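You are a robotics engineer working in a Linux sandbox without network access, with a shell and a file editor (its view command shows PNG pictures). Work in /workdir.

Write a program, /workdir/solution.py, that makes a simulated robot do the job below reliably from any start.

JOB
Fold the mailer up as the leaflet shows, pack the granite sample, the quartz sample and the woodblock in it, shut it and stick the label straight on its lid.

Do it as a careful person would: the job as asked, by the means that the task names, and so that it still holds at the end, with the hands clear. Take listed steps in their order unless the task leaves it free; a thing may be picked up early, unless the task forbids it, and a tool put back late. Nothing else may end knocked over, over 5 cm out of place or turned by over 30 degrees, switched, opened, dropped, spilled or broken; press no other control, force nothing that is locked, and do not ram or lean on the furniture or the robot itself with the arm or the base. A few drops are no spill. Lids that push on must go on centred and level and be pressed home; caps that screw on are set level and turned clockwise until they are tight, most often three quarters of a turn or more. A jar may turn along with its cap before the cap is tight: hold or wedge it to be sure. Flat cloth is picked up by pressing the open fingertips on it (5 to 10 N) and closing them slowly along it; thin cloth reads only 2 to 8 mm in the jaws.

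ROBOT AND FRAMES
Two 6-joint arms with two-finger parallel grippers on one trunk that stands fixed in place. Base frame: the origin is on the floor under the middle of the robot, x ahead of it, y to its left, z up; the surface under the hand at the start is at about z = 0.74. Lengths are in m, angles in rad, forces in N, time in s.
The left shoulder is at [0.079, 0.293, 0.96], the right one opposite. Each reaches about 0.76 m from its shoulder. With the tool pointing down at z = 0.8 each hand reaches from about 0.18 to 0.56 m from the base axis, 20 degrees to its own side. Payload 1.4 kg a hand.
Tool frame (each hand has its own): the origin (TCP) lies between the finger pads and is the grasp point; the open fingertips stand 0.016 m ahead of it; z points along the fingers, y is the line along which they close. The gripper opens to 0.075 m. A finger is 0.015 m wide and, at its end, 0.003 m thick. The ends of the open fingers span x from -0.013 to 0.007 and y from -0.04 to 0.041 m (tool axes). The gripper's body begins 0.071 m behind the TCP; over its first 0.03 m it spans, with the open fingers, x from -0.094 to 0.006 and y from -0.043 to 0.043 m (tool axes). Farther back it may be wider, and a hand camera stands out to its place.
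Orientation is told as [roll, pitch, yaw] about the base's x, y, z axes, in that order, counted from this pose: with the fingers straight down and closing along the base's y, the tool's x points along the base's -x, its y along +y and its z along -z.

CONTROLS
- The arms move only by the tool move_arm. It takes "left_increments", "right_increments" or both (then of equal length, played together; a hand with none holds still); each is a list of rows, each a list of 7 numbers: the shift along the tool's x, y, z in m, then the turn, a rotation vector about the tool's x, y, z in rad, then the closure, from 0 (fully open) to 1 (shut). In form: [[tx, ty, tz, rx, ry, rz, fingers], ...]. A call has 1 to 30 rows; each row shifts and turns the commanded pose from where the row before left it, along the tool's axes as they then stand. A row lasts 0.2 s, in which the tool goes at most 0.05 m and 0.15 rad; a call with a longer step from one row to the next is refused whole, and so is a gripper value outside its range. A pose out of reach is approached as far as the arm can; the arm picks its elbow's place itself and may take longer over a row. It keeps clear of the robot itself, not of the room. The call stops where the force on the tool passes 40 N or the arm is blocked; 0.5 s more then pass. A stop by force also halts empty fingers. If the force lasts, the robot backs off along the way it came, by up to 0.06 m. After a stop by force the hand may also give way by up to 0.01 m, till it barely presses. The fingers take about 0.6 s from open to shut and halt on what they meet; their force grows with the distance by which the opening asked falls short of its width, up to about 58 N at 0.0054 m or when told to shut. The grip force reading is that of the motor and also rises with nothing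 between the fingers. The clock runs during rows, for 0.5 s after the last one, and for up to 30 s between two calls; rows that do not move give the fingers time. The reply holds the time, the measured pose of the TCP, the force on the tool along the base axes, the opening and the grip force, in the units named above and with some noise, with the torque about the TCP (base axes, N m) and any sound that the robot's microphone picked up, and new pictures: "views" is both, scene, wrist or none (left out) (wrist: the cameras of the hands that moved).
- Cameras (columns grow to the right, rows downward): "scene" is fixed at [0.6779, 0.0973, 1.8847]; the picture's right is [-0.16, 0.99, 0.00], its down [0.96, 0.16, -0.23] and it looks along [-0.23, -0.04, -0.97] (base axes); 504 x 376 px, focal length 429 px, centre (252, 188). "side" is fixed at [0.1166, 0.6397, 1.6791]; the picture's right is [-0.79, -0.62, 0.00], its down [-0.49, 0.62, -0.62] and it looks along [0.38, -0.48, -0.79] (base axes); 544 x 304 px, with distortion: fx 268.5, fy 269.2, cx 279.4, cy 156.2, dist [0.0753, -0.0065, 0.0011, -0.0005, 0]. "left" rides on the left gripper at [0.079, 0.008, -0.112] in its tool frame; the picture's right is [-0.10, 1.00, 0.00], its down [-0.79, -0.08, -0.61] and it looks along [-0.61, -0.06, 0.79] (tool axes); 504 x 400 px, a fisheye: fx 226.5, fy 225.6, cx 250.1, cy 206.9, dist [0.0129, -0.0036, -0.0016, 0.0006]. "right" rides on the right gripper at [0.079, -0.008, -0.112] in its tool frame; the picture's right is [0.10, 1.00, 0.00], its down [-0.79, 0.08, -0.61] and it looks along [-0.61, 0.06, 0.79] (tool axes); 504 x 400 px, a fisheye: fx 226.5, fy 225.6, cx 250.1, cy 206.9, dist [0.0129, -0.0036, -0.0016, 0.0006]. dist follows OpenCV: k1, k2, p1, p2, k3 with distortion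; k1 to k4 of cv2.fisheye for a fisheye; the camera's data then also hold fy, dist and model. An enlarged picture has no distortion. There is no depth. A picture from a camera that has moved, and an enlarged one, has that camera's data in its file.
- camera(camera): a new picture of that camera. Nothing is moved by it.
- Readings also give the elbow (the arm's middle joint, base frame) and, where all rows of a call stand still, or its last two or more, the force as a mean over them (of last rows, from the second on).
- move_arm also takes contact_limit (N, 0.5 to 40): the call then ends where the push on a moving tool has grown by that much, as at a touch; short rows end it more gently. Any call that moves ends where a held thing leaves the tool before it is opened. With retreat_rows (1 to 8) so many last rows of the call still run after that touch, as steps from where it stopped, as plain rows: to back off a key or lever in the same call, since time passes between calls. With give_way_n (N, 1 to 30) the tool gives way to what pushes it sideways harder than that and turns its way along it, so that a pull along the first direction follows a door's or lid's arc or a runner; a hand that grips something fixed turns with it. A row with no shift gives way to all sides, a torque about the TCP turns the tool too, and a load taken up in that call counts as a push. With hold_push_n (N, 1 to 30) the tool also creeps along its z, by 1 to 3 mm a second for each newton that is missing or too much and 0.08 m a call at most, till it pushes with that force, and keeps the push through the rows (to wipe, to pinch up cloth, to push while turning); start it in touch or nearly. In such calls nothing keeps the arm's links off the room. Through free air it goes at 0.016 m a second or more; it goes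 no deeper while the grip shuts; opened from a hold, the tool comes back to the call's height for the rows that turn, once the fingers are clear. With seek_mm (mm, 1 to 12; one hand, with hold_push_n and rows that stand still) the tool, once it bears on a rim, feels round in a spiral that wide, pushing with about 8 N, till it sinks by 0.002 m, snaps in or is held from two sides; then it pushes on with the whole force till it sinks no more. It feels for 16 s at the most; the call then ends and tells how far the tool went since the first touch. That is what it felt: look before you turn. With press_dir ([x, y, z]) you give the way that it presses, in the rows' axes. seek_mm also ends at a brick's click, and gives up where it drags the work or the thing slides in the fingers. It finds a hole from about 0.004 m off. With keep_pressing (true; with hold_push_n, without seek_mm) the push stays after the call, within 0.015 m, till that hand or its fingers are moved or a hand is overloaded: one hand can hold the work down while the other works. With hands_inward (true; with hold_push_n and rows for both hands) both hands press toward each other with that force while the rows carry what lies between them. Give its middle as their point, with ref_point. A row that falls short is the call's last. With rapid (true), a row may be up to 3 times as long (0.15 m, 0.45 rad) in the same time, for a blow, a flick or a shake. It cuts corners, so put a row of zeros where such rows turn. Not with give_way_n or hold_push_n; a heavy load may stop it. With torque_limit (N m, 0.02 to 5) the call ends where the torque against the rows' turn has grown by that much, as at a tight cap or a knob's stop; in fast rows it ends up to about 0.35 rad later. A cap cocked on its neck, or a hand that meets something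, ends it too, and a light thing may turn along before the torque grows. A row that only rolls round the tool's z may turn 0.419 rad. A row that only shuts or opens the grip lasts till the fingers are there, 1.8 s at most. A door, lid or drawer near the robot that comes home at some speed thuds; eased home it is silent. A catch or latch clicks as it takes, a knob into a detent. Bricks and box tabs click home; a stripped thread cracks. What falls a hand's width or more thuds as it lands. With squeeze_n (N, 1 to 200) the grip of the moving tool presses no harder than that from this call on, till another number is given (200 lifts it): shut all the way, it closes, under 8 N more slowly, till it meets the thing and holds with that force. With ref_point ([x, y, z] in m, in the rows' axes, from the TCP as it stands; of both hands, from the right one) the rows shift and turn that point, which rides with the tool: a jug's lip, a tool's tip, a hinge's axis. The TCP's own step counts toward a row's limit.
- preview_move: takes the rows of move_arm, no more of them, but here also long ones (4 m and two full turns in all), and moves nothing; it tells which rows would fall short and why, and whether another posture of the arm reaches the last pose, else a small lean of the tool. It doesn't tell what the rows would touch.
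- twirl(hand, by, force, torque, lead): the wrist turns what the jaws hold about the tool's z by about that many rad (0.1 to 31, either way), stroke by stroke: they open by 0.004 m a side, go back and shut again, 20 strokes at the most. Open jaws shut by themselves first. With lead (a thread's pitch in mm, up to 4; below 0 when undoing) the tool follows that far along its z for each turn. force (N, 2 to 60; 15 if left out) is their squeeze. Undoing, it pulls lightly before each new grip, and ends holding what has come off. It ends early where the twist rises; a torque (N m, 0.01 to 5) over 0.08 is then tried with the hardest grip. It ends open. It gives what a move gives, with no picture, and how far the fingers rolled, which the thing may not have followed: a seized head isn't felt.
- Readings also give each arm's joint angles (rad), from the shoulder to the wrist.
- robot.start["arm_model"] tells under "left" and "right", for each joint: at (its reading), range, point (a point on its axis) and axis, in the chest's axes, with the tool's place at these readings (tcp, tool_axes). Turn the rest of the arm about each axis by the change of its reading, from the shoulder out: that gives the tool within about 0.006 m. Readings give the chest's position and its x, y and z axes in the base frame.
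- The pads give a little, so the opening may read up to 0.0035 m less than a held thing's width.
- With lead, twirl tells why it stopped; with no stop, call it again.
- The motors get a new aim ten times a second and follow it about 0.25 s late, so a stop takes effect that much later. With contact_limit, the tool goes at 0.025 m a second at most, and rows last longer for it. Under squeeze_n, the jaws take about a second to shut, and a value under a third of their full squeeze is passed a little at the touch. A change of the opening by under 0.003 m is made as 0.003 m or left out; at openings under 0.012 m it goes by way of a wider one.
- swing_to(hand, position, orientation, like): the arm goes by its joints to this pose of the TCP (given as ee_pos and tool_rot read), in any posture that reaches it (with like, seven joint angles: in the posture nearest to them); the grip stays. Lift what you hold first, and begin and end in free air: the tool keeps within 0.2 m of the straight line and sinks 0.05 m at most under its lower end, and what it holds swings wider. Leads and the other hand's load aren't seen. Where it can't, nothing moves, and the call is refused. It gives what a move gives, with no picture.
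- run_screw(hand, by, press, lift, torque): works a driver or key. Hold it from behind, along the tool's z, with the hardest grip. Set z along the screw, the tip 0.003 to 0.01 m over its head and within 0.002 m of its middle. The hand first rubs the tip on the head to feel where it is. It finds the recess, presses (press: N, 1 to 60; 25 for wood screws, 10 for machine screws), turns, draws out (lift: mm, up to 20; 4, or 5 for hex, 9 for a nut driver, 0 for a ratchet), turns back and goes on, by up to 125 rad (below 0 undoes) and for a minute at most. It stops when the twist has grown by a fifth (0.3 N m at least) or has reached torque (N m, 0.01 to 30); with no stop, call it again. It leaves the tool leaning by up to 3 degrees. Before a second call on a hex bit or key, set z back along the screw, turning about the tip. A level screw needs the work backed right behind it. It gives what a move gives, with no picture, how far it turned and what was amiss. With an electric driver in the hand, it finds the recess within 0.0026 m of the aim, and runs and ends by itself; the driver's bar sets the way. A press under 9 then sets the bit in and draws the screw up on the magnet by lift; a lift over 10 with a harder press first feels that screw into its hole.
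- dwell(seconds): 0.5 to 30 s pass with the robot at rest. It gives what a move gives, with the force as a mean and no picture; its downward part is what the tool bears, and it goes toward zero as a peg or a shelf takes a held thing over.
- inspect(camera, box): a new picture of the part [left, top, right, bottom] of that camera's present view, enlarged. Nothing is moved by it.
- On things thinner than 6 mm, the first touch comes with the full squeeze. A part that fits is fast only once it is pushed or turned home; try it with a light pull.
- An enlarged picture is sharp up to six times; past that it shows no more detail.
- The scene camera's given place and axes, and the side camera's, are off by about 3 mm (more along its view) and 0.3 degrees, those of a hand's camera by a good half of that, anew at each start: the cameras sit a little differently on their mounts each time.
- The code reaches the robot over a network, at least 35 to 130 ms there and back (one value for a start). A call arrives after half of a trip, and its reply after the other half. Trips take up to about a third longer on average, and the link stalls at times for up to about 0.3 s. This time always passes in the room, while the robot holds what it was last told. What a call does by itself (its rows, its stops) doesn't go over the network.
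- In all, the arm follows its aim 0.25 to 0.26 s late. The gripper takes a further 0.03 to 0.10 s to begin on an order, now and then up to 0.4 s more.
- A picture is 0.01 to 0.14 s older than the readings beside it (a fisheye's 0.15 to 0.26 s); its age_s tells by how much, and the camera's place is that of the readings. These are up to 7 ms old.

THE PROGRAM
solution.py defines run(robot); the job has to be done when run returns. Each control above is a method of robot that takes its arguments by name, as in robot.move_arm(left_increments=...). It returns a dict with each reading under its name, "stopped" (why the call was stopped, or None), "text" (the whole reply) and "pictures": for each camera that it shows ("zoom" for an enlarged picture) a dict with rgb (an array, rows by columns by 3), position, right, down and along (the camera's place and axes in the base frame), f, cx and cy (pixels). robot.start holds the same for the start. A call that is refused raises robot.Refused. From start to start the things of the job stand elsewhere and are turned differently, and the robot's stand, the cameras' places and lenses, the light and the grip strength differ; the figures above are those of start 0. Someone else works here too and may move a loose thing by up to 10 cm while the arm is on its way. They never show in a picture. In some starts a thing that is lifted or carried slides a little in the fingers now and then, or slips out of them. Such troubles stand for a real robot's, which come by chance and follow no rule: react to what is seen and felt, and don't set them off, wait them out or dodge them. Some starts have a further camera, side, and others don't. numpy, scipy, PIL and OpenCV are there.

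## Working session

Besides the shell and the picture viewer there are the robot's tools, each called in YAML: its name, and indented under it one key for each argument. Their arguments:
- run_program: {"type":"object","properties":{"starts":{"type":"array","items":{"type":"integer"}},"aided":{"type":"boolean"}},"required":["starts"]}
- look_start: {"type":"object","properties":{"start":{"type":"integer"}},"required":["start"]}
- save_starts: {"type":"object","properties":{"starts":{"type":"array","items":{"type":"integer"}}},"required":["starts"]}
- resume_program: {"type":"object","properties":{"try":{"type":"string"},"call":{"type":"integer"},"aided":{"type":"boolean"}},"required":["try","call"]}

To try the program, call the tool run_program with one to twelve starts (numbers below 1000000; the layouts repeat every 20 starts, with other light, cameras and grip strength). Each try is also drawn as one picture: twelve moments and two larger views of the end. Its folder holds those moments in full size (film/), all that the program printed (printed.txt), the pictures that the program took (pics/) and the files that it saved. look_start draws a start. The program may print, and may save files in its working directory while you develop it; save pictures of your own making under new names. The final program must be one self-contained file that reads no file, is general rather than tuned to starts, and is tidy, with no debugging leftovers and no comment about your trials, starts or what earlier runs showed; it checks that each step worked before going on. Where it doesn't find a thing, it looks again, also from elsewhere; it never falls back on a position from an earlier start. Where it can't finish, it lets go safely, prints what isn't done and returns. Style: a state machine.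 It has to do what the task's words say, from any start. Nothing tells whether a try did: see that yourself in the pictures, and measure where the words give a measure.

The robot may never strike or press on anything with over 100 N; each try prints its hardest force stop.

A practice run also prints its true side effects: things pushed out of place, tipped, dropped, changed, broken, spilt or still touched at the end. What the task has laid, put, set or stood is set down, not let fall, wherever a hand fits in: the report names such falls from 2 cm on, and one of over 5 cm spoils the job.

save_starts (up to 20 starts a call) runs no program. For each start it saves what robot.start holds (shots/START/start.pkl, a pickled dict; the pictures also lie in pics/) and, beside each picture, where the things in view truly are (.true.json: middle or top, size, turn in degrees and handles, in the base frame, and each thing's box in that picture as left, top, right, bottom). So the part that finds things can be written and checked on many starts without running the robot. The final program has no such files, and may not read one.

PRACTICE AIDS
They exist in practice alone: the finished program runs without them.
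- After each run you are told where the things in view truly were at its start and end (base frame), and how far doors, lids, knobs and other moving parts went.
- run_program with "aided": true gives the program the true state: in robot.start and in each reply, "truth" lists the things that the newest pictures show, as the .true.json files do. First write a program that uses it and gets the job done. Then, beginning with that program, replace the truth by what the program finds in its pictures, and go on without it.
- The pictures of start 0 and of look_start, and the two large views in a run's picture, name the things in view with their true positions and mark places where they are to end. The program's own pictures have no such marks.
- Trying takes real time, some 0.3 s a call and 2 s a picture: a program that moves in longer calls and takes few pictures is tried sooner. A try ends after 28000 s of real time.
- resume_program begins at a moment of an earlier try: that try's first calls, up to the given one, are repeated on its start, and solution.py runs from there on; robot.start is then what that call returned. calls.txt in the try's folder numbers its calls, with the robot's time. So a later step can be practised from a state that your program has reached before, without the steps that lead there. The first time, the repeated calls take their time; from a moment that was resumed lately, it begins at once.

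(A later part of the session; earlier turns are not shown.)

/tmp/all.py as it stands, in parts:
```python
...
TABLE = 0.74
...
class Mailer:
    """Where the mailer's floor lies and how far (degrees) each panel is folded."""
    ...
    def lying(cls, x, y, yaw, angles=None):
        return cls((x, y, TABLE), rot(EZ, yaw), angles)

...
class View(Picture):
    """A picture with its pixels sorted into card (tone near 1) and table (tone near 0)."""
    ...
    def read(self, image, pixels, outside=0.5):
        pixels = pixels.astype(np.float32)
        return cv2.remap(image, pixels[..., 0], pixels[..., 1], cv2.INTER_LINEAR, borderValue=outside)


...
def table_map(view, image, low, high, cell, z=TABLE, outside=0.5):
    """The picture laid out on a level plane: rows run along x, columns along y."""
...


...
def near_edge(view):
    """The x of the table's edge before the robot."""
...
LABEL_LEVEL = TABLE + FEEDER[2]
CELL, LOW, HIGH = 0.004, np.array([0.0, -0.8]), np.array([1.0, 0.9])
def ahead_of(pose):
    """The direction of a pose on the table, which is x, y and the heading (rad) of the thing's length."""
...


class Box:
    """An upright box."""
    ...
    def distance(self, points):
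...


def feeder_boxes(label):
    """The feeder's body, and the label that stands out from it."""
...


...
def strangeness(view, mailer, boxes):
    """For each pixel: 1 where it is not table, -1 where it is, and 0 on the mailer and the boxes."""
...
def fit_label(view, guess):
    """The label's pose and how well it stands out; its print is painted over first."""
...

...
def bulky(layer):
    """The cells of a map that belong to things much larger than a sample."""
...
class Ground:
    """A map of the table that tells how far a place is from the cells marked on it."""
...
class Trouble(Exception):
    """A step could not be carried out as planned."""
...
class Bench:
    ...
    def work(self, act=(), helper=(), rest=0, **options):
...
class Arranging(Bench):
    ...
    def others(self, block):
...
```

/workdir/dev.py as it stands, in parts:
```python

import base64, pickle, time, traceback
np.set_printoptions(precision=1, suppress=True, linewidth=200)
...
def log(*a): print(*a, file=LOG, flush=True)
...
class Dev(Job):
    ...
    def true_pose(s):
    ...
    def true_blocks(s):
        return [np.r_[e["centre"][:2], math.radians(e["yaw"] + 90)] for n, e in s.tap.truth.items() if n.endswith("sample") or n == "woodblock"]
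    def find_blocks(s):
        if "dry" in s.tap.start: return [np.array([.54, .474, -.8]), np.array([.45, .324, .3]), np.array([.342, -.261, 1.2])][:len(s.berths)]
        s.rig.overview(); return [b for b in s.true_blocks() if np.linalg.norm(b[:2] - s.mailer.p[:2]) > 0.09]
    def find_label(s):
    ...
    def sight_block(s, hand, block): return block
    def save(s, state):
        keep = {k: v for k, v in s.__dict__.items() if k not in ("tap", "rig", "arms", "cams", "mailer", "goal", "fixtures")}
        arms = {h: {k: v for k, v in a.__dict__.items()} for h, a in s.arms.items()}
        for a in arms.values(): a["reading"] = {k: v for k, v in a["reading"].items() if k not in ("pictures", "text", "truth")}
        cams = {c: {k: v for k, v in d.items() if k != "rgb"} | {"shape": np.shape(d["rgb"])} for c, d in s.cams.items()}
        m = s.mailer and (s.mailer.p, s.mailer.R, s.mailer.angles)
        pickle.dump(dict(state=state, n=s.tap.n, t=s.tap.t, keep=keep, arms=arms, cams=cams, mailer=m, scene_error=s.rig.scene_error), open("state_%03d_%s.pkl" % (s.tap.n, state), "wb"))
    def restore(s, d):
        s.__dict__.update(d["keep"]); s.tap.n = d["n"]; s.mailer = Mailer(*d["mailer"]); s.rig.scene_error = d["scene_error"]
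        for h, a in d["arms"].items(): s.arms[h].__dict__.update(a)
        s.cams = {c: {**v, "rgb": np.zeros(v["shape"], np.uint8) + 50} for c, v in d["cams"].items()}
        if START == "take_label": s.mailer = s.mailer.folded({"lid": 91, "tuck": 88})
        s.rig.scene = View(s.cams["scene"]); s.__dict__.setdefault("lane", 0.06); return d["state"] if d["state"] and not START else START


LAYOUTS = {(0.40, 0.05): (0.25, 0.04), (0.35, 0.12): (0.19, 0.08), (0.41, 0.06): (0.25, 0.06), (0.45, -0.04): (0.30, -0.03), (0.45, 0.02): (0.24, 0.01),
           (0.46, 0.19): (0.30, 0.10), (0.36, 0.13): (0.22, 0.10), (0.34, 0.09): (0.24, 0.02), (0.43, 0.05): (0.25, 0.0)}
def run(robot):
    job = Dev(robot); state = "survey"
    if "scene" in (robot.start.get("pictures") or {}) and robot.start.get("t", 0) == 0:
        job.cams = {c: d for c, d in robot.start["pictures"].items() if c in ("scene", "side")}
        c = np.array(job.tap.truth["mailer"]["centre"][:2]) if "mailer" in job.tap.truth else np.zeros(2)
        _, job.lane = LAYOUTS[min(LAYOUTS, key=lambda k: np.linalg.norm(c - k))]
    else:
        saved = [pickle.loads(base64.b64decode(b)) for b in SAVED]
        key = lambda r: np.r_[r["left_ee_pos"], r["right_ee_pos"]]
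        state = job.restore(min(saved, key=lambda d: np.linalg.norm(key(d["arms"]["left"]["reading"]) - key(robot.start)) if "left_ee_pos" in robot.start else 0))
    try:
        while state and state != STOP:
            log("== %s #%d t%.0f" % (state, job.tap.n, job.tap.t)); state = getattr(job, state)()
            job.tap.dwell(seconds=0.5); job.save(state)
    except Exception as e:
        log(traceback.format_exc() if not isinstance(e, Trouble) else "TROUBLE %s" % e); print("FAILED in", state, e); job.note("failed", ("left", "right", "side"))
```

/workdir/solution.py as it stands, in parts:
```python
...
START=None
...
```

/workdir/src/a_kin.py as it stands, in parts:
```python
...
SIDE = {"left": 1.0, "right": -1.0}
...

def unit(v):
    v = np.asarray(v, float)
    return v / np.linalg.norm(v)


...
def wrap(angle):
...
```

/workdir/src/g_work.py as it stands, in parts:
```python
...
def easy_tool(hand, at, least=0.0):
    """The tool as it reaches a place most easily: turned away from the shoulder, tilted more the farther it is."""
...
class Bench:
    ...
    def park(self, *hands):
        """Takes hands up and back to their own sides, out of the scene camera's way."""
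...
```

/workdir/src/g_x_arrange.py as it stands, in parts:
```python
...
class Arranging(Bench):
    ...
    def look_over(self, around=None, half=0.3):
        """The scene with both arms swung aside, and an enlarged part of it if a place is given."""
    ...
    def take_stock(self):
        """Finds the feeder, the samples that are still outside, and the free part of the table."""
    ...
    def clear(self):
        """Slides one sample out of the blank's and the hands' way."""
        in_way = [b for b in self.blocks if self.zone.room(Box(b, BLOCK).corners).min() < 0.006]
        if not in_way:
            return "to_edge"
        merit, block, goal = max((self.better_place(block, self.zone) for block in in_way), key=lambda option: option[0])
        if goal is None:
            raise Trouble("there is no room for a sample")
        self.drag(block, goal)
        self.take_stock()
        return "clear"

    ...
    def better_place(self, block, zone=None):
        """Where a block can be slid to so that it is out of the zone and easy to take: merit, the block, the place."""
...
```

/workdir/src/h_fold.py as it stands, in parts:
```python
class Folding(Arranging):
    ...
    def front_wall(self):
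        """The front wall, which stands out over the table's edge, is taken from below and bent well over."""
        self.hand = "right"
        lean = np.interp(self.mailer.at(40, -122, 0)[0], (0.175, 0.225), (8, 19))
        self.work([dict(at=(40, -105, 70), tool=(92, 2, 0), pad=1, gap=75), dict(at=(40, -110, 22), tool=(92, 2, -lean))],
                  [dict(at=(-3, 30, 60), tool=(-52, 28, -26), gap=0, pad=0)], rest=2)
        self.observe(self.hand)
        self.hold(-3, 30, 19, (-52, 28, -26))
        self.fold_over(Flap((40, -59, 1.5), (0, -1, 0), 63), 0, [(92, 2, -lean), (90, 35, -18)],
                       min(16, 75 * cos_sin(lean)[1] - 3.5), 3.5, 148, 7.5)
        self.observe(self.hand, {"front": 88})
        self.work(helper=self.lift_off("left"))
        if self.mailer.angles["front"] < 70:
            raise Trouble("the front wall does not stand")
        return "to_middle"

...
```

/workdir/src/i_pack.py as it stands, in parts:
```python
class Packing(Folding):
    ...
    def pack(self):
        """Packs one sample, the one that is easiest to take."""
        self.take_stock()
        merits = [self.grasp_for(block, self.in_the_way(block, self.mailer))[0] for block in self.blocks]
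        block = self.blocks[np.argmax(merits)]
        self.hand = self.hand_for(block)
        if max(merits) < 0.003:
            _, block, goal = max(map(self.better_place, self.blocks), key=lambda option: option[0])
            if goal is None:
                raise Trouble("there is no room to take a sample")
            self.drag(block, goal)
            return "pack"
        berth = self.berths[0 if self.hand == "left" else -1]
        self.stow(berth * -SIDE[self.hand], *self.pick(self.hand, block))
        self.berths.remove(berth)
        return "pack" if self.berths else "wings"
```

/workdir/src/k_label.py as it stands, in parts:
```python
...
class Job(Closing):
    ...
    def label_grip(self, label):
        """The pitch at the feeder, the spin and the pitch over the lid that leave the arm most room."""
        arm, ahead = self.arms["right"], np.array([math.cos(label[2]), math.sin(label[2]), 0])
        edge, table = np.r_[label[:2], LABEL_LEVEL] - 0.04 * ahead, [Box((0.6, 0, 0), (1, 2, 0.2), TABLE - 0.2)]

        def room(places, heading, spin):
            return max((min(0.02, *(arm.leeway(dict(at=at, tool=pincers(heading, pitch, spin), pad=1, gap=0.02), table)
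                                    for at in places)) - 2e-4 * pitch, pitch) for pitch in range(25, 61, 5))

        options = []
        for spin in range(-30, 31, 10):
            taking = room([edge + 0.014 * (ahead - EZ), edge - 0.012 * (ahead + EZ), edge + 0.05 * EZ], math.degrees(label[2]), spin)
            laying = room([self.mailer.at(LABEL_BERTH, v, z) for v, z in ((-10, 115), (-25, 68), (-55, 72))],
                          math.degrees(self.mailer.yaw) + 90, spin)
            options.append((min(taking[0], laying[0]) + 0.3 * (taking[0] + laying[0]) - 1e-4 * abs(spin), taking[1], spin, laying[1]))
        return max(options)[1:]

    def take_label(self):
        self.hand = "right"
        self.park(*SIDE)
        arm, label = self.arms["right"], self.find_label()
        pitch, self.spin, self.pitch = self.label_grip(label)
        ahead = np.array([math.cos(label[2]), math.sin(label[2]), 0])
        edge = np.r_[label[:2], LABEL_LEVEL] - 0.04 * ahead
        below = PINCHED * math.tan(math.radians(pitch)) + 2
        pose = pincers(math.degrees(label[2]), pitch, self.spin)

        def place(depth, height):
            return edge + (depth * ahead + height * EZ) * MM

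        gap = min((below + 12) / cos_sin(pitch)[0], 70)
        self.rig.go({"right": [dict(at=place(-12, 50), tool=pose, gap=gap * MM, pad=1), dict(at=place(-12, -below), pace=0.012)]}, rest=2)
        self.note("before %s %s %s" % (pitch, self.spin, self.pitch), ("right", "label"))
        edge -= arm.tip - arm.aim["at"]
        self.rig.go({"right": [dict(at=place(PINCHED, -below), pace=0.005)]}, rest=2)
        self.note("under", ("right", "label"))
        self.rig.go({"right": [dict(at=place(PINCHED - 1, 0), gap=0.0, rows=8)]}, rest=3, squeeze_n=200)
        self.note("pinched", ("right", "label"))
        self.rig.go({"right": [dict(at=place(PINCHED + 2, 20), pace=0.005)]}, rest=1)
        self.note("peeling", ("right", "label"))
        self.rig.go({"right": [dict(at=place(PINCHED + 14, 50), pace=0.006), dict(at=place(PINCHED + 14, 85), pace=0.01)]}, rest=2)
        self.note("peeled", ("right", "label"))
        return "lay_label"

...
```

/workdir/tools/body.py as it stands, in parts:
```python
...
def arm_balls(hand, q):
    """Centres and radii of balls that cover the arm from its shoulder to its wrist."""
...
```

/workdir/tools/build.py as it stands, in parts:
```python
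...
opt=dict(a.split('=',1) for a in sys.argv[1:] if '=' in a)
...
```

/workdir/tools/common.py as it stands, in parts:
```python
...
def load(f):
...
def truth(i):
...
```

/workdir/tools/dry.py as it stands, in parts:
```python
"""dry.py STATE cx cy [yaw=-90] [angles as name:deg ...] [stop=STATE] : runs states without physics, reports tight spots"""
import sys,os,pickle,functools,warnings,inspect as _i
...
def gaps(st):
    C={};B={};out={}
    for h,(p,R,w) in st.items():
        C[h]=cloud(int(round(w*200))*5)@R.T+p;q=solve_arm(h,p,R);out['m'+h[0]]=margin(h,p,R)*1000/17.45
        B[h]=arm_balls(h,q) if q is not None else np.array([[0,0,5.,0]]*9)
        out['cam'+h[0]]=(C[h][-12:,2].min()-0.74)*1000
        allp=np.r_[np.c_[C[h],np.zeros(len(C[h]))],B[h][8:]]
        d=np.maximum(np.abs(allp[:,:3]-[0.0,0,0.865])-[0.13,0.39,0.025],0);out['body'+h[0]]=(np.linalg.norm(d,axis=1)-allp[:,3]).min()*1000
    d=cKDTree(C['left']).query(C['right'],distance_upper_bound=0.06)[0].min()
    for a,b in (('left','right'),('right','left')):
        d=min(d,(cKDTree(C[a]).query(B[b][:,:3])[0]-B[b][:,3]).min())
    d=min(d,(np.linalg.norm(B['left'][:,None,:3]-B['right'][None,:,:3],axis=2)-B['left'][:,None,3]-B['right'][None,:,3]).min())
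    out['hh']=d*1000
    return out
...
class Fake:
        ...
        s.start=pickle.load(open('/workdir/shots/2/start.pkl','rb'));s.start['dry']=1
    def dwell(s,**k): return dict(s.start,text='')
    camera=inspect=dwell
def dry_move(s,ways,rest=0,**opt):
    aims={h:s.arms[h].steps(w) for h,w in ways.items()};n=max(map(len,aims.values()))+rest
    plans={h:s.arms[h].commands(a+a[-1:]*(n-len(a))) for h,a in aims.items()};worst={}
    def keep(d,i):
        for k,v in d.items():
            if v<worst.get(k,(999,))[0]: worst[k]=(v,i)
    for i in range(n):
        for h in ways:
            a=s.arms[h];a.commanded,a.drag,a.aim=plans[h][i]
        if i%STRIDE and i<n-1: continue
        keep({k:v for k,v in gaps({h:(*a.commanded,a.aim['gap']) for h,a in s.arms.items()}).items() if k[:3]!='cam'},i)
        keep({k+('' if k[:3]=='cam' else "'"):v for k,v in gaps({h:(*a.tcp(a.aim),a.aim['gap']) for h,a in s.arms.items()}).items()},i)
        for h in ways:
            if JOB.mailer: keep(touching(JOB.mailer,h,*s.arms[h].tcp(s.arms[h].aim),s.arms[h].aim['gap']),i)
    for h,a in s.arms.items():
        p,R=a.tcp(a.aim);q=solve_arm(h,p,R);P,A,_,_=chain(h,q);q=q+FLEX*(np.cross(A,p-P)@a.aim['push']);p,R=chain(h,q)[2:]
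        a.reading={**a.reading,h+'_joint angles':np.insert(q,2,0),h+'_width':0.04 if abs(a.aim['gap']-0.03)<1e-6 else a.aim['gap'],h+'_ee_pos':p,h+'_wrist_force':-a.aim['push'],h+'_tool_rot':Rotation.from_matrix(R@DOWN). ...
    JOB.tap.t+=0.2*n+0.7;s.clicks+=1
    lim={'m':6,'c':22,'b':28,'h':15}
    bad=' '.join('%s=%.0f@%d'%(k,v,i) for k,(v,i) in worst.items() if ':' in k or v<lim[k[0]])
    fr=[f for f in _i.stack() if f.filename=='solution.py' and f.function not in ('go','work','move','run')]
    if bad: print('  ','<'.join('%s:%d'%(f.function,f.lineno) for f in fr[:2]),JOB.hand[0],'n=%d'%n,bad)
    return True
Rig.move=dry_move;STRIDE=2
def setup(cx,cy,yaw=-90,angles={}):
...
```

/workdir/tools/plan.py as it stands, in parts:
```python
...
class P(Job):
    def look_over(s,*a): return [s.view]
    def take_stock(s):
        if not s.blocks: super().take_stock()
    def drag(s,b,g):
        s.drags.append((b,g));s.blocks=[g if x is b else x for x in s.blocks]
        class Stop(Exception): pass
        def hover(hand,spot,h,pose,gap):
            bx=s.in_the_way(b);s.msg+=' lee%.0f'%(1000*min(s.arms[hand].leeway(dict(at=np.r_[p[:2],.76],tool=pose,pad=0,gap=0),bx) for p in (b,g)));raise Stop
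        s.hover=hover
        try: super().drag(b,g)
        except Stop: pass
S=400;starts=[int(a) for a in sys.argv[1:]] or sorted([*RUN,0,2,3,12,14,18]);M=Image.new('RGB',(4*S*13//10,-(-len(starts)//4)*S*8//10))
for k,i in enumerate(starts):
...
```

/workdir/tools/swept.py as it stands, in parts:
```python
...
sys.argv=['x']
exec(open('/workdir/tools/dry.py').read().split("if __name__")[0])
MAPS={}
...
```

```bash
cd /workdir && python - <<'E'
import re
def sub(f,a,b,n=1):
    s=open(f).read(); assert a in s,(f,a); open(f,'w').write(s.replace(a,b) if n==0 else s.replace(a,b,n))
sub('src/g_x_arrange.py','''        if not in_way:
            return "to_edge"
        merit, block, goal = max((self.better_place(block, self.zone) for block in in_way), key=lambda option: option[0])
        if goal is None:
            raise Trouble("there is no room for a sample")
''','''        _, block, goal = max((self.better_place(block, self.zone) for block in in_way), key=first, default=(0, None, None))
        if goal is None:
            return "to_edge"
''')
sub('src/g_x_arrange.py','key=lambda option: option[0]','key=first',0)
sub('src/i_pack.py','key=lambda option: option[0]','key=first',0)
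sub('src/a_kin.py','''def unit(v):''','''def first(items):
    return items[0]


def unit(v):''')
s=open('src/g_work.py').read()
s=re.sub(r'def easy_tool.*?\n\n\n','',s,flags=re.S,count=1);open('src/g_work.py','w').write(s)
sub('src/k_label.py','''        self.park(*SIDE)
        arm, label = self.arms["right"], self.find_label()
''','''        self.take_stock()
        arm, (label, clearness) = self.arms["right"], fit_label(self.look_over(np.r_[self.label[:2], LABEL_LEVEL], 0.11)[1], self.label)
''')
s=open('dev.py').read()
a=s.index('    def find_blocks'); b=s.index('    def save(')
s=s[:a]+'''    def take_stock(s):
        super().take_stock(); tb = s.true_blocks(); e = s.tap.truth.get("label")
        err = lambda b, t: "%.0f,%.0f,%.0f" % (*(b[:2] - t[:2]) * 1000, (math.degrees(b[2] - t[2]) + 90) % 180 - 90)
        log("  stock #%d" % s.tap.n, [("%.3f,%.3f" % tuple(b[:2]), err(b, min(tb, key=lambda t: np.linalg.norm(t[:2] - b[:2]))) if tb else "") for b in s.blocks],
            e and err(s.label, np.r_[e["centre"][:2], math.radians(e["yaw"] + 90)]), s.true_pose())
    def drag(s, b, g):
        log("  drag %.3f,%.3f -> %.3f,%.3f" % (*b[:2], *g[:2])); super().drag(b, g)
    def stroke(s, g):
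        m = s.mailer; super().stroke(g)
        log("  stroke (%.3f %.3f %.0f) -> (%.3f %.3f %.0f) miss %s %.1f" % (*m.p[:2], math.degrees(m.yaw), *g.p[:2], math.degrees(g.yaw), (s.mailer.p - g.p)[:2] * 1000, math.degrees(wrap(s.mailer.yaw - g.yaw))))
'''+s[b:]
a=s.index('    def save('); b=s.index('LAYOUTS =')
s=s[:a]+'''    def save(s, state):
        keep = pack_up({k: v for k, v in s.__dict__.items() if k not in ("tap", "rig", "arms", "cams", "zone")})
        arms = {h: {k: v for k, v in a.__dict__.items()} for h, a in s.arms.items()}
        for a in arms.values(): a["reading"] = {k: v for k, v in a["reading"].items() if k not in ("pictures", "text", "truth")}
        cams = {c: {k: v for k, v in d.items() if k != "rgb"} | {"shape": np.shape(d["rgb"])} for c, d in s.cams.items()}
        open("state_%03d_%s.pkl" % (s.tap.n, state), "wb").write(zlib.compress(pickle.dumps(dict(state=state, n=s.tap.n, t=s.tap.t, keep=keep, arms=arms, cams=cams, scene_error=s.rig.scene_error))))
    def restore(s, d):
        s.__dict__.update(unpack(d["keep"])); s.tap.n = d["n"]; s.rig.scene_error = d["scene_error"]
        for h, a in d["arms"].items(): s.arms[h].__dict__.update(a)
        s.cams = {c: {**v, "rgb": np.zeros(v["shape"], np.uint8) + 50} for c, v in d["cams"].items()}
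        s.rig.scene = View(s.cams["scene"]); return d["state"] if d["state"] and not START else START


def pack_up(x):
    if type(x).__name__ in ("Box", "Ground", "Mailer"): return {"__class": type(x).__name__, **pack_up(x.__dict__)}
    if isinstance(x, dict): return {k: pack_up(v) for k, v in x.items()}
    if isinstance(x, list): return [pack_up(v) for v in x]
    return x.astype(np.float16) if isinstance(x, np.ndarray) and x.size > 1e4 and x.dtype == np.float32 else x
def unpack(x):
    if isinstance(x, dict) and "__class" in x:
        o = object.__new__(globals()[x["__class"]]); o.__dict__.update({k: unpack(v) for k, v in x.items() if k != "__class"}); return o
    if isinstance(x, dict): return {k: unpack(v) for k, v in x.items()}
    if isinstance(x, list): return [unpack(v) for v in x]
    return x.astype(np.float32) if isinstance(x, np.ndarray) and x.dtype == np.float16 else x


'''+s[s.index('def run(robot)'):]
s=s.replace('import base64, pickle,','import base64, zlib, pickle,')
s=re.sub(r'        c = np.array\(job.tap.truth.*\n.*job.lane.*\n','',s)
s=s.replace('pickle.loads(base64.b64decode(b))','pickle.loads(zlib.decompress(base64.b64decode(b)))')
s=s.replace('''            job.tap.dwell(seconds=0.5); job.save(state)''','''            job.tap.dwell(seconds=0.5); job.save(state); visits += 1
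            if visits > 40: raise Trouble("too many states")''').replace('''state = "survey"\n''','''state = "survey"; visits = 0\n''')
open('dev.py','w').write(s)
E
grep -n "first" src/*.py | grep -v "key=first" | head -40; tail -22 dev.py
```

```text
src/a_kin.py:18:def first(items):
src/c_model.py:118:        """Which panel each ray meets first (255 for none), and after what length."""
src/d_track.py:129:    cell, first = 0.001, 0.12
src/d_track.py:130:    tone = np.clip(table_map(view, view.tone, (first, -0.45), (0.42, 0.5), cell), -0.1, 0.45)
src/d_track.py:133:    return first + cell * (4 + weight @ np.arange(len(step)) / weight.sum())
src/d_u_things.py:105:    """The label's pose and how well it stands out; its print is painted over first."""
src/e_rig.py:128:            first, last = self.joints(a), self.joints(b)
src/e_rig.py:131:                                  np.abs(last - first).max() / 0.14,
src/e_rig.py:297:                    first = 15 * list(SIDE).index(hand)
src/e_rig.py:298:                    H[:, first:first + 15] = self.arms[hand].place_view(view, q)
src/g_work.py:35:def sweep(first, last, step):
src/g_work.py:36:    return np.linspace(first, last, math.ceil(abs(last - first) / step) + 1)
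src/h_fold.py:33:        The hand goes from the first of its two poses to the second; `need` is the push that the crease takes."""
src/h_fold.py:103:        first = finger(0, 16)
src/h_fold.py:104:        way = [dict(first, at=first["at"] + (0, 0, 70)), first]
src/h_fold.py:171:        first = grip(0)
src/h_fold.py:172:        self.work([dict(first, at=first["at"] + (0, -20, 70), gap=34, pad=0)],
src/h_fold.py:176:        self.work([dict(first, pace=12)])
src/h_fold.py:195:        return "first_side"
src/h_fold.py:202:        first, bend = self.mailer.angles[outer], self.mailer.angles[top] + self.mailer.angles[self.hand + " inner"]
src/h_fold.py:203:        beside = self.side_point(first, bend, 71, 0, v)[0] + 24
src/h_fold.py:204:        way = [dict(at=(beside, v, 150)), dict(at=(beside, v, self.side_point(first, bend, 46)[2]))]
src/h_fold.py:206:                for a in sweep(first, 90, 8)]
src/h_fold.py:229:    def first_side(self):
src/j_lid.py:20:        first = finger(0, 22, 0)
src/j_lid.py:21:        self.work([dict(first, at=first["at"] + (45, -30, 10), gap=0, pad=0), dict(at=first["at"] + (45, 0, 0)), first])
src/j_lid.py:80:        first = jaws(lid, tuck, 26)
src/j_lid.py:81:        self.work([dict(at=(130, -10, 235), tool=(70, 45, 0)), dict(first, at=first["at"] + (0, 0, 25))],
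src/j_lid.py:84:        self.work([first, jaws(lid + 3, 70, 22, -0.5), jaws(lid + 5, 85, 20, -0.7), jaws(lid + 5, 100, 18, -0.7), jaws(lid + 5, 114, 16, -0.3)], rest=1)
    if isinstance(x, dict) and "__class" in x:
        o = object.__new__(globals()[x["__class"]]); o.__dict__.update({k: unpack(v) for k, v in x.items() if k != "__class"}); return o
    if isinstance(x, dict): return {k: unpack(v) for k, v in x.items()}
    if isinstance(x, list): return [unpack(v) for v in x]
    return x.astype(np.float32) if isinstance(x, np.ndarray) and x.dtype == np.float16 else x


def run(robot):
    job = Dev(robot); state = "survey"; visits = 0
    if "scene" in (robot.start.get("pictures") or {}) and robot.start.get("t", 0) == 0:
        job.cams = {c: d for c, d in robot.start["pictures"].items() if c in ("scene", "side")}
    else:
        saved = [pickle.loads(zlib.decompress(base64.b64decode(b))) for b in SAVED]
        key = lambda r: np.r_[r["left_ee_pos"], r["right_ee_pos"]]
        state = job.restore(min(saved, key=lambda d: np.linalg.norm(key(d["arms"]["left"]["reading"]) - key(robot.start)) if "left_ee_pos" in robot.start else 0))
    try:
        while state and state != STOP:
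            log("== %s #%d t%.0f" % (state, job.tap.n, job.tap.t)); state = getattr(job, state)()
            job.tap.dwell(seconds=0.5); job.save(state); visits += 1
            if visits > 40: raise Trouble("too many states")
    except Exception as e:
        log(traceback.format_exc() if not isinstance(e, Trouble) else "TROUBLE %s" % e); print("FAILED in", state, e); job.note("failed", ("left", "right", "side"))
```

```bash
cd /workdir && sed -i 's/key=first/key=merit_of/' src/*.py && python - <<'E'
s=open('/workdir/src/a_kin.py').read()
s=s.replace('''def first(items):
    return items[0]''','''def merit_of(option):
    return option[0]''');open('/workdir/src/a_kin.py','w').write(s)
s=open('/workdir/tools/dry.py').read()
s=s.replace("B[h]=arm_balls(h,q) if q is not None else np.array([[0,0,5.,0]]*9)","B[h]=arm_balls(h,q)")
s=s.replace('''        out['cam'+h[0]]=''','''        if getattr(JOB,'feeder',None): out['feed'+h[0]]=min(b.distance(C[h]).min() for b in JOB.feeder)*1000
        out['cam'+h[0]]=''').replace("lim={'m':6,'c':22,'b':28,'h':15}","lim=LIM")
s=s.replace("if ':' in k or v<lim[k[0]])","if (TOUCH if ':' in k else v<lim[k[0]]))").replace("            if JOB.mailer: keep(touching","            if JOB.mailer and TOUCH: keep(touching")
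s=s[:s.index('Rig.move=dry_move')]+'''Rig.move=dry_move;STRIDE=2;TOUCH=False;LIM={'m':1,'c':10,'b':15,'h':8,'f':8}
def truth(i):
    return {e['name']:e for f in glob.glob(f'/workdir/shots/{i}/pics/*.true.json') for e in json.load(open(f))['things']}
import glob,json
from PIL import Image
def loadv(f):
    d=json.load(open(f[:-4]+'.json'));d['rgb']=np.array(Image.open(f).convert('RGB'));return View(d)
class Dry(Dev):
    def look_over(s,around=None,half=0): s.park(*SIDE);return [s.view,s.view]
    def take_stock(s):
        if not hasattr(s,'ground'):
            t=truth(s.i);P=lambda e:np.r_[e['centre'][:2],math.radians(e['yaw']+90)]
            s.blocks=[P(e) for n,e in t.items() if n.endswith('sample') or n=='woodblock'];s.label=P(t['label']);s.feeder=feeder_boxes(s.label)
            s.taken=bulky(table_map(s.view,strangeness(s.view,s.mailer,s.feeder),LOW,HIGH,CELL));s.taken[:round(0.55/CELL)]=False;s.taken[:25]=True
            s.ground=Ground(s.taken,[b.corners for b in s.feeder])
    def sight_block(s,h,b): return b
    def drag(s,b,g): super().drag(b,g);s.blocks=[g if x is b else x for x in s.blocks]
    def pick(s,h,b): r=super().pick(h,b);s.blocks=s.others(b);return r
def setup(i):
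    global JOB
    JOB=Dry(Fake());JOB.i=i;JOB.park(*SIDE)
    f=sorted(glob.glob('/workdir/runs/0[14]7_start%d/pics/*_scene.png'%i))[1:] or glob.glob('/workdir/shots/%d/pics/*scene.png'%i)
    JOB.view=loadv(f[0]);m=truth(i)['mailer'];JOB.mailer=Mailer.lying(*m['centre'][:2],math.radians(m['yaw']));JOB.edge=near_edge(JOB.view);return JOB
if __name__=='__main__':
    a=sys.argv[1:];opt=dict(x.split('=') for x in a if '=' in x);TOUCH='touch' in opt
    for i in [int(x) for x in a if x.isdigit()]:
        job=setup(i);state='plan';print('--',i);ts=[]
        try:
            while state and state!=opt.get('stop') and len(ts)<40:
                t=job.tap.t;name=state;state=getattr(job,state)();ts.append('%s %.0f'%(name,job.tap.t-t))
        except Trouble as e: print('TROUBLE',state,e)
        print(', '.join(ts) if 'times' in opt else '',int(job.tap.t))
'''
s=s.replace('''"""dry.py STATE cx cy [yaw=-90] [angles as name:deg ...] [stop=STATE] :''','''"""dry.py LAYOUTS [stop=STATE] [touch=1] [times=1] :''')
open('/workdir/tools/dry.py','w').write(s)
E
python tools/build.py && time python tools/dry.py 2 times=1
```

```text
-- 2
   front_wall:1354 r n=17 hh=5@10 hh'=6@10
   stow:1561<pack:1584 l n=23 hh=-3@20 hh'=-2@20
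   stow:1564<pack:1584 l n=6 hh=5@0 hh'=3@0
   stow:1568<pack:1584 l n=14 hh=-5@8 hh'=-5@8
   take_label:1731 r n=26 feedr=8@22
   take_label:1734 r n=8 feedr=0@6 feedr'=-1@6
   take_label:1736 r n=11 feedr=-3@8 feedr'=-3@8
   take_label:1738 r n=6 feedr=0@0 feedr'=0@0
   rub:1778 r n=16 hh'=8@4
plan 0, clear 0, to_edge 12, front_wall -10, to_middle 10, ears -10, sides 61, to_last_place 0, back_wall 23, first_side 25, second_side 24, pack 22, pack 22, pack 10, pack 23, wings -212, tuck 16, shut 28, take_label 21, lay_label 27, rub 40 135
real	0m9.305s
user	0m9.312s
sys	0m0.156s
```

```bash
cd /workdir && python - <<'E'
s=open('/workdir/tools/dry.py').read()
s=s.replace("    def take_stock(s):\n","    def take_stock(s):\n        s.park(*SIDE)\n").replace("for b in JOB.feeder)*1000","for b in JOB.feeder[:1 if hasattr(JOB,'spin') else 2])*1000")
s=s.replace("    def dwell(s,**k): return dict(s.start,text='')","    def dwell(s,**k): return dict(JOB.arms['left'].reading|{k:v for k,v in JOB.arms['right'].reading.items() if k.startswith('right')},text='',t=JOB.tap.t+k.get('seconds',0))")
open('/workdir/tools/dry.py','w').write(s)
E
(python tools/dry.py 0 1 2 3 4 5 6 7 8 9 > /tmp/d1.txt 2>&1 &  python tools/dry.py 10 11 12 13 14 15 16 17 18 19 > /tmp/d2.txt 2>&1; wait); cat /tmp/d1.txt /tmp/d2.txt | grep -v -e "rub:.*hh'=[78]" | cut -c1-150
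```

```text
-- 0
   front_wall:1354 r n=17 hh=4@10 hh'=3@8
   take_label:1734 r n=8 feedr=5@6 feedr'=6@6
   take_label:1736 r n=11 feedr=6@2 feedr'=5@6
   take_label:1738 r n=6 feedr=8@0 feedr'=7@0
 582
-- 1
   front_wall:1354 r n=16 hh=4@10 hh'=5@10
   fold_over:1337<front_wall:1358 r n=19 bodyr=8@4 bodyr'=8@0
   take_label:1736 r n=11 feedr=6@4 feedr'=4@4
 594
-- 2
   front_wall:1354 r n=17 hh=5@10 hh'=6@10
   take_label:1734 r n=8 feedr=7@6 feedr'=8@6
   take_label:1736 r n=11 feedr=5@2 feedr'=6@4
 589
-- 3
   front_wall:1354 r n=18 hh=3@8 hh'=3@8
   take_label:1734 r n=8 feedr=2@6 feedr'=3@6
   take_label:1736 r n=11 feedr=2@4 feedr'=2@6
   take_label:1738 r n=6 feedr=6@0 feedr'=4@0
 577
-- 4
   front_wall:1354 r n=18 hh=3@8 hh'=2@8
   take_label:1736 r n=11 feedr=7@2
 609
-- 5
   front_wall:1354 r n=16 hh=4@10 hh'=1@8
   fold_over:1337<front_wall:1358 r n=19 bodyr=8@4 bodyr'=8@0
   take_label:1734 r n=8 feedr=2@6 feedr'=3@6
   take_label:1736 r n=11 feedr=2@4 feedr'=2@6
   take_label:1738 r n=6 feedr=6@0 feedr'=4@0
 595
-- 6
   front_wall:1354 r n=16 hh=3@8 hh'=2@8
   fold_over:1337<front_wall:1358 r n=19 bodyr=8@4 bodyr'=8@0
   front_ear:1399<ears:1372 r n=38 bodyr=4@6 bodyr'=6@6
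 646
-- 7
   front_wall:1354 r n=17 hh=3@8 hh'=2@8
 626
-- 8
   front_wall:1354 r n=17 hh=4@10 hh'=2@8
   take_label:1736 r n=11 feedr=5@4 feedr'=4@4
 579
-- 9
   slide:1232<stroke:1270 r n=15 bodyr=11@14
   front_wall:1354 r n=17 hh=5@10 hh'=6@10
 600
-- 10
   front_wall:1354 r n=17 hh=8@10 hh'=6@10
   take_label:1734 r n=8 feedr=0@6 feedr'=2@6
   take_label:1736 r n=11 feedr=1@0 feedr'=2@0
   take_label:1738 r n=6 feedr=5@0 feedr'=4@0
 646
-- 11
   front_wall:1354 r n=17 hh=4@10 hh'=3@8
   take_label:1734 r n=8 feedr=7@6
   take_label:1736 r n=11 feedr=5@2 feedr'=4@4
 581
-- 12
   front_wall:1354 r n=16 hh=4@10 hh'=5@10
   fold_over:1337<front_wall:1358 r n=19 bodyr=8@4 bodyr'=8@0
   take_label:1736 r n=11 feedr=7@0
 581
-- 13
   front_wall:1354 r n=17 hh=5@10 hh'=5@10
   take_label:1734 r n=8 feedr=5@6 feedr'=6@6
   take_label:1736 r n=11 feedr=5@0 feedr'=5@6
   take_label:1738 r n=6 feedr=8@0 feedr'=7@0
 631
-- 14
   front_wall:1354 r n=17 hh=4@10 hh'=5@10
 631
-- 15
   front_wall:1354 r n=18 hh=3@8 hh'=2@8
   take_label:1734 r n=8 feedr=5@6 feedr'=5@6
   take_label:1736 r n=11 feedr=4@2 feedr'=5@6
   take_label:1738 r n=6 feedr=7@0 feedr'=6@0
 616
-- 16
   front_wall:1354 r n=16 hh=4@10 hh'=3@8
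   fold_over:1337<front_wall:1358 r n=20 bodyr=9@4 bodyr'=9@0
   take_label:1731 r n=32 feedr=3@30 feedr'=7@30
   take_label:1734 r n=8 feedr=-4@6 feedr'=-2@6
   take_label:1736 r n=11 feedr=-1@6 feedr'=-3@0
   take_label:1738 r n=6 feedr=3@0 feedr'=1@0
 644
-- 17
   front_wall:1354 r n=17 hh=3@8 hh'=3@8
 596
-- 18
   front_wall:1354 r n=18 hh=5@10 hh'=6@10
   take_label:1734 r n=8 feedr=4@6 feedr'=4@6
   take_label:1736 r n=11 feedr=3@2 feedr'=4@6
   take_label:1738 r n=6 feedr=7@0 feedr'=5@0
 612
-- 19
   front_wall:1354 r n=16 hh=2@6 hh'=2@8
   fold_over:1337<front_wall:1358 r n=19 bodyr=8@4 bodyr'=8@0
   take_label:1734 r n=8 feedr=6@6 feedr'=7@6
   take_label:1736 r n=11 feedr=5@2 feedr'=5@4
   take_label:1738 r n=6 feedr'=8@0
 629
```

```bash
cd /workdir && python - <<'E'
def sub(f,a,b):
    s=open(f).read(); assert a in s,(f,a); open(f,'w').write(s.replace(a,b,1))
sub('src/h_fold.py','''        self.work([dict(at=(40, -105, 70), tool=(92, 2, 0), pad=1, gap=75), dict(at=(40, -110, 22), tool=(92, 2, -lean))],
                  [dict(at=(-3, 30, 60), tool=(-52, 28, -26), gap=0, pad=0)], rest=2)
''','''        self.work([dict(at=(40, -105, 70), tool=(92, 2, 0), pad=1, gap=75)],
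                  [dict(at=(-70, 50, 100), tool=(-52, 28, -26), gap=0, pad=0)])
        self.work([dict(at=(40, -110, 22), tool=(92, 2, -lean))], [dict(at=(-3, 30, 60))], rest=2)
''')
sub('src/k_label.py','''        arm, ahead = self.arms["right"], np.array([math.cos(label[2]), math.sin(label[2]), 0])
        edge, table = np.r_[label[:2], LABEL_LEVEL] - 0.04 * ahead, [Box((0.6, 0, 0), (1, 2, 0.2), TABLE - 0.2)]
''','''        arm, ahead = self.arms["right"], ahead_of(label)
        edge = np.r_[label[:2], LABEL_LEVEL] - 0.04 * ahead
        boxes = [Box((0.6, 0, 0), (1, 2, 0.2), TABLE - 0.2), feeder_boxes(label + 0.012 * ahead)[0]]
''')
sub('src/k_label.py','pad=1, gap=0.02), table)','pad=1, gap=0.02), boxes)')
sub('src/k_label.py','''        ahead = np.array([math.cos(label[2]), math.sin(label[2]), 0])
''','''        ahead = ahead_of(label)
''')
E
python tools/build.py; (python tools/dry.py 0 3 5 > /tmp/d1.txt 2>&1 &  python tools/dry.py 10 16 18 > /tmp/d2.txt 2>&1; wait); cat /tmp/d1.txt /tmp/d2.txt | grep -v -e "rub:.*hh'=[78]" | cut -c1-150
```

```text
-- 0
   take_label:1736 r n=8 feedr=6@6 feedr'=7@6
   take_label:1738 r n=11 feedr=4@2 feedr'=6@4
 584
-- 3
   take_label:1736 r n=8 feedr=3@6 feedr'=5@6
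   take_label:1738 r n=11 feedr=4@4 feedr'=4@6
   take_label:1740 r n=6 feedr=8@0 feedr'=6@0
 579
-- 5
   fold_over:1337<front_wall:1359 r n=19 bodyr=8@4 bodyr'=8@0
   take_label:1736 r n=8 feedr=3@6 feedr'=4@6
   take_label:1738 r n=11 feedr=3@4 feedr'=4@6
   take_label:1740 r n=6 feedr=7@0 feedr'=6@0
 596
-- 10
   take_label:1736 r n=8 feedr=3@6 feedr'=4@6
   take_label:1738 r n=11 feedr=3@4 feedr'=4@0
   take_label:1740 r n=6 feedr=7@0 feedr'=5@0
 647
-- 16
   fold_over:1337<front_wall:1359 r n=20 bodyr=9@4 bodyr'=9@0
   take_label:1736 r n=8 feedr=-4@6 feedr'=-1@6
   take_label:1738 r n=11 feedr=-2@0 feedr'=-1@0
   take_label:1740 r n=6 feedr=4@0 feedr'=2@0
 646
-- 18
   take_label:1736 r n=8 feedr=5@6 feedr'=6@6
   take_label:1738 r n=11 feedr=4@2 feedr'=5@6
   take_label:1740 r n=6 feedr'=7@0
 614
```

run_program:
  starts: [0,1,3,4,5,6,8,9,12,13,16,18]
  aided: true

```text
start 0: the program ran to its end; ended at 131 s after 79 calls; force stops 0; side effects: none; picture: runs/048_start0/film.png
truly, at the start (base frame, m): mailer middle [0.404, 0.047, 0.741], turned -116.0 degrees; granite sample middle [0.302, 0.351, 0.749], turned 43.0 degrees; mailer inside top [0.407, 0.045, 0.743], turned -116.0 degrees; quartz sample middle [0.417, 0.337, 0.749], turned 120.0 degrees; woodblock middle [0.51, -0.247, 0.749], turned -13.0 degrees; label middle [0.694, -0.269, 0.815], turned -117.0 degrees; mailer left front ear middle [0.379, 0.199, 0.741], turned to -0.0 degrees (shut 90.0, open 0.0); mailer front wall middle [0.322, 0.086, 0.741], turned to 0.0 degrees (shut 90.0, open 0.0); mailer left outer wall middle [0.463, 0.168, 0.741], turned to -0.0 degrees (shut 90.0, open 0.0); mailer left wall top middle [0.478, 0.199, 0.741], turned to 0.0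 degrees (shut 90.0, open 0.0); mailer left inner wall middle [0.493, 0.23, 0.741], turned to 0.0 degrees (shut 90.0, open 0.0); mailer left back ear middle [0.539, 0.121, 0.741], turned to 0.0 degrees (shut 90.0, open 0.0); mailer back wall middle [0.485, 0.007, 0.741], turned to -0.0 degrees (shut 90.0, open 0.0); mailer right front ear middle [0.268, -0.027, 0.741], turned to -0.0 degrees (shut 90.0, open 0.0); mailer right outer wall middle [0.344, -0.074, 0.741], turned to -0.0 degrees (shut 90.0, open 0.0); mailer right wall top middle [0.329, -0.106, 0.741], turned to 0.0 degrees (shut 90.0, open 0.0)
truly, at the end (base frame, m): mailer middle [0.346, 0.051, 0.742], turned -92.0 degrees; granite sample middle [0.302, 0.351, 0.749], turned 43.0 degrees; mailer inside top [0.35, 0.051, 0.743], turned -92.0 degrees; quartz sample middle [0.437, 0.356, 0.749], turned 120.0 degrees; woodblock middle [0.51, -0.247, 0.749], turned -13.0 degrees; label middle [0.694, -0.269, 0.815], turned -117.0 degrees; mailer front wall middle [0.255, 0.055, 0.742], turned to 0.2 degrees (shut 90.0, open 0.0); mailer back wall middle [0.436, 0.048, 0.742], turned to -0.0 degrees (shut 90.0, open 0.0); mailer right front ear middle [0.252, -0.071, 0.742], turned to 0.0 degrees (shut 90.0, open 0.0); mailer right outer wall middle [0.341, -0.084, 0.741], turned to -0.0 degrees (shut 90.0, open 0.0); mailer left outer wall middle [0.351, 0.186, 0.741], turned to -0.0 degrees (shut 90.0, open 0.0); mailer left back ear middle [0.439, 0.174, 0.742], turned to 0.0 degrees (shut 90.0, open 0.0); mailer right wall top middle [0.339, -0.118, 0.742], turned to 0.2 degrees (shut 90.0, open 0.0); mailer right back ear middle [0.43, -0.078, 0.742], turned to 0.1 degrees (shut 90.0, open 0.0);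 mailer lid middle [0.525, 0.045, 0.741], turned to 0.0 degrees (shut 90.0, open 0.0); mailer left front ear middle [0.261, 0.181, 0.742], turned to 0.0 degrees (shut 90.0, open 0.0)
truly, parts that move: mailer left front ear turns from 90 (shut) to 0 (open) degrees: -0 at the start, -0 to -0 on the way, 0 at the end; mailer front wall turns from 90 (shut) to 0 (open) degrees: 0 at the start, 0 to 0.2 on the way, 0.2 at the end; mailer left outer wall turns from 90 (shut) to 0 (open) degrees: -0 at the start, -0 to -0 on the way, -0 at the end; mailer left wall top turns from 90 (shut) to 0 (open) degrees: 0 at the start, 0 to 0.4 on the way, 0.4 at the end; mailer left inner wall turns from 90 (shut) to 0 (open) degrees: 0 at the start, 0 to 0 on the way, 0 at the end; mailer left back ear turns from 90 (shut) to 0 (open) degrees: 0 at the start, 0 to 0 on the way, 0 at the end; mailer back wall turns from 90 (shut) to 0 (open) degrees: -0 at the start, -0 to -0 on the way, -0 at the end; mailer right front ear turns from 90 (shut) to 0 (open) degrees: -0 at the start, -0 to -0 on the way, 0 at the end
FAILED in front_wall a move was stopped on its way

start 1: the program ran to its end; ended at 96 s after 60 calls; force stops 0; side effects: none; picture: runs/048_start1/film.png
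truly, at the start (base frame, m): mailer middle [0.349, 0.118, 0.741], turned -74.0 degrees; granite sample middle [0.378, 0.472, 0.749], turned 8.0 degrees; mailer inside top [0.353, 0.119, 0.743], turned -74.0 degrees; quartz sample middle [0.514, 0.456, 0.749], turned 43.0 degrees; woodblock middle [0.255, -0.219, 0.749], turned 59.0 degrees; label middle [0.393, -0.308, 0.815], turned -99.0 degrees; mailer right front ear middle [0.298, -0.028, 0.741], turned to -0.0 degrees (shut 90.0, open 0.0); mailer front wall middle [0.262, 0.093, 0.741], turned to 0.0 degrees (shut 90.0, open 0.0); mailer right outer wall middle [0.386, -0.012, 0.741], turned to -0.0 degrees (shut 90.0, open 0.0); mailer right wall top middle [0.395, -0.046, 0.741], turned to 0.0 degrees (shut 90.0, open 0.0); mailer right inner wall middle [0.405, -0.079, 0.741], turned to 0.0 degrees (shut 90.0, open 0.0); mailer left wall top middle [0.302, 0.281, 0.741], turned to 0.0 degrees (shut 90.0, open 0.0); mailer left inner wall middle [0.293, 0.314, 0.741], turned to 0.0 degrees (shut 90.0, open 0.0); mailer left outer wall middle [0.312, 0.248, 0.741], turned to -0.0 degrees (shut 90.0, open 0.0); mailer left back ear middle [0.4, 0.264, 0.741], turned to 0.0 degrees (shut 90.0, open 0.0); mailer left front ear middle [0.229, 0.215, 0.741], turned to -0.0 degrees (shut 90.0, open 0.0)
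truly, at the end (base frame, m): mailer middle [0.302, 0.053, 0.742], turned -88.0 degrees; granite sample middle [0.378, 0.472, 0.749], turned 8.0 degrees; mailer inside top [0.306, 0.053, 0.743], turned -88.0 degrees; quartz sample middle [0.514, 0.456, 0.749], turned 43.0 degrees; woodblock middle [0.255, -0.219, 0.749], turned 59.0 degrees; label middle [0.393, -0.308, 0.815], turned -99.0 degrees; mailer front wall middle [0.212, 0.05, 0.742], turned to 0.1 degrees (shut 90.0, open 0.0); mailer right front ear middle [0.217, -0.076, 0.742], turned to 0.0 degrees (shut 90.0, open 0.0); mailer back wall middle [0.393, 0.056, 0.742], turned to 0.0 degrees (shut 90.0, open 0.0); mailer left back ear middle [0.387, 0.182, 0.742], turned to 0.0 degrees (shut 90.0, open 0.0); mailer left outer wall middle [0.297, 0.188, 0.742], turned to -0.0 degrees (shut 90.0, open 0.0); mailer right outer wall middle [0.307, -0.082, 0.741], turned to 0.0 degrees (shut 90.0, open 0.0); mailer left wall top middle [0.296, 0.223, 0.742], turned to 0.2 degrees (shut 90.0, open 0.0); mailer right wall top middle [0.308, -0.117, 0.742], turned to 0.4 degrees (shut 90.0, open 0.0); mailer left front ear middle [0.208, 0.176, 0.742], turned to 0.1 degrees (shut 90.0, open 0.0); mailer left inner wall middle [0.295, 0.257, 0.742], turned to -0.0 degrees (shut 90.0, open 0.0)
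truly, parts that move: mailer right front ear turns from 90 (shut) to 0 (open) degrees: -0 at the start, -0 to -0 on the way, 0 at the end; mailer front wall turns from 90 (shut) to 0 (open) degrees: 0 at the start, 0 to 0.1 on the way, 0.1 at the end; mailer right outer wall turns from 90 (shut) to 0 (open) degrees: -0 at the start, -0 to -0 on the way, 0 at the end; mailer right wall top turns from 90 (shut) to 0 (open) degrees: 0 at the start, 0 to 0.4 on the way, 0.4 at the end; mailer right inner wall turns from 90 (shut) to 0 (open) degrees: 0 at the start, 0 to 0 on the way, 0 at the end; mailer left wall top turns from 90 (shut) to 0 (open) degrees: 0 at the start, 0 to 0.2 on the way, 0.2 at the end; mailer left inner wall turns from 90 (shut) to 0 (open) degrees: 0 at the start, 0 to 0 on the way, -0 at the end; mailer left outer wall turns from 90 (shut) to 0 (open) degrees: -0 at the start, -0 to -0 on the way, -0 at the end
FAILED in front_wall a move was stopped on its way

start 3: the program ran to its end; ended at 146 s after 77 calls; force stops 0; side effects: none; picture: runs/048_start3/film.png
truly, at the start (base frame, m): mailer middle [0.454, -0.037, 0.741], turned -106.0 degrees; granite sample middle [0.538, 0.384, 0.749], turned -96.0 degrees; mailer inside top [0.458, -0.038, 0.743], turned -106.0 degrees; quartz sample middle [0.627, 0.218, 0.749], turned 64.0 degrees; woodblock middle [0.433, -0.449, 0.749], turned -84.0 degrees; label middle [0.567, -0.387, 0.815], turned -88.0 degrees; mailer right inner wall middle [0.398, -0.233, 0.741], turned to 0.0 degrees (shut 90.0, open 0.0); mailer right wall top middle [0.407, -0.2, 0.741], turned to 0.0 degrees (shut 90.0, open 0.0); mailer right front ear middle [0.334, -0.133, 0.741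], turned to -0.0 degrees (shut 90.0, open 0.0); mailer right outer wall middle [0.417, -0.167, 0.741], turned to -0.0 degrees (shut 90.0, open 0.0); mailer right back ear middle [0.505, -0.183, 0.741], turned to 0.0 degrees (shut 90.0, open 0.0); mailer front wall middle [0.368, -0.012, 0.741], turned to 0.0 degrees (shut 90.0, open 0.0); mailer back wall middle [0.541, -0.062, 0.741], turned to -0.0 degrees (shut 90.0, open 0.0); mailer right lid wing middle [0.595, -0.198, 0.741], turned to 0.0 degrees (shut 90.0, open 0.0); label feeder middle [0.61, -0.385, 0.777], turned -88.0 degrees; mailer lid middle [0.627, -0.087, 0.741], turned to -0.0 degrees (shut 90.0, open 0.0)
truly, at the end (base frame, m): mailer middle [0.423, 0.03, 0.741], turned -98.0 degrees; granite sample middle [0.538, 0.384, 0.749], turned -96.0 degrees; mailer inside top [0.427, 0.03, 0.743], turned -98.0 degrees; quartz sample middle [0.611, 0.239, 0.749], turned 64.0 degrees; woodblock middle [0.433, -0.449, 0.749], turned -84.0 degrees; label middle [0.567, -0.387, 0.815], turned -88.0 degrees; mailer front wall middle [0.333, 0.043, 0.742], turned to 0.0 degrees (shut 90.0, open 0.0); mailer right front ear middle [0.317, -0.083, 0.742], turned to 0.0 degrees (shut 90.0, open 0.0); mailer back wall middle [0.513, 0.018, 0.742], turned to 0.0 degrees (shut 90.0, open 0.0); mailer left outer wall middle [0.441, 0.164, 0.742], turned to 0.5 degrees (shut 90.0, open 0.0); mailer right outer wall middle [0.405, -0.103, 0.742], turned to 0.1 degrees (shut 90.0, open 0.0); mailer left front ear middle [0.352, 0.167, 0.742], turned to 0.1 degrees (shut 90.0, open 0.0); mailer left back ear middle [0.528, 0.143, 0.742], turned to 0.3 degrees (shut 90.0, open 0.0); mailer left wall top middle [0.446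, 0.199, 0.742], turned to -0.0 degrees (shut 90.0, open 0.0); mailer right wall top middle [0.4, -0.138, 0.742], turned to 0.2 degrees (shut 90.0, open 0.0); mailer left inner wall middle [0.45, 0.233, 0.742], turned to -0.0 degrees (shut 90.0, open 0.0)
truly, parts that move: mailer right inner wall turns from 90 (shut) to 0 (open) degrees: 0 at the start, 0 to 0 on the way, -0 at the end; mailer right wall top turns from 90 (shut) to 0 (open) degrees: 0 at the start, 0 to 0.3 on the way, 0.2 at the end; mailer right front ear turns from 90 (shut) to 0 (open) degrees: -0 at the start, -0 to -0 on the way, 0 at the end; mailer right outer wall turns from 90 (shut) to 0 (open) degrees: -0 at the start, -0 to 0.1 on the way, 0.1 at the end; mailer right back ear turns from 90 (shut) to 0 (open) degrees: 0 at the start, 0 to 0.1 on the way, 0.1 at the end; mailer front wall turns from 90 (shut) to 0 (open) degrees: 0 at the start, 0 to 0 on the way, 0 at the end; mailer back wall turns from 90 (shut) to 0 (open) degrees: -0 at the start, -0 to -0 on the way, 0 at the end; mailer right lid wing turns from 90 (shut) to 0 (open) degrees: 0 at the start, 0 to 0 on the way, 0 at the end
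FAILED in front_wall the front wall does not stand

start 4: the program ran to its end; ended at 176 s after 100 calls; force stops 0; side effects: none; picture: runs/048_start4/film.png
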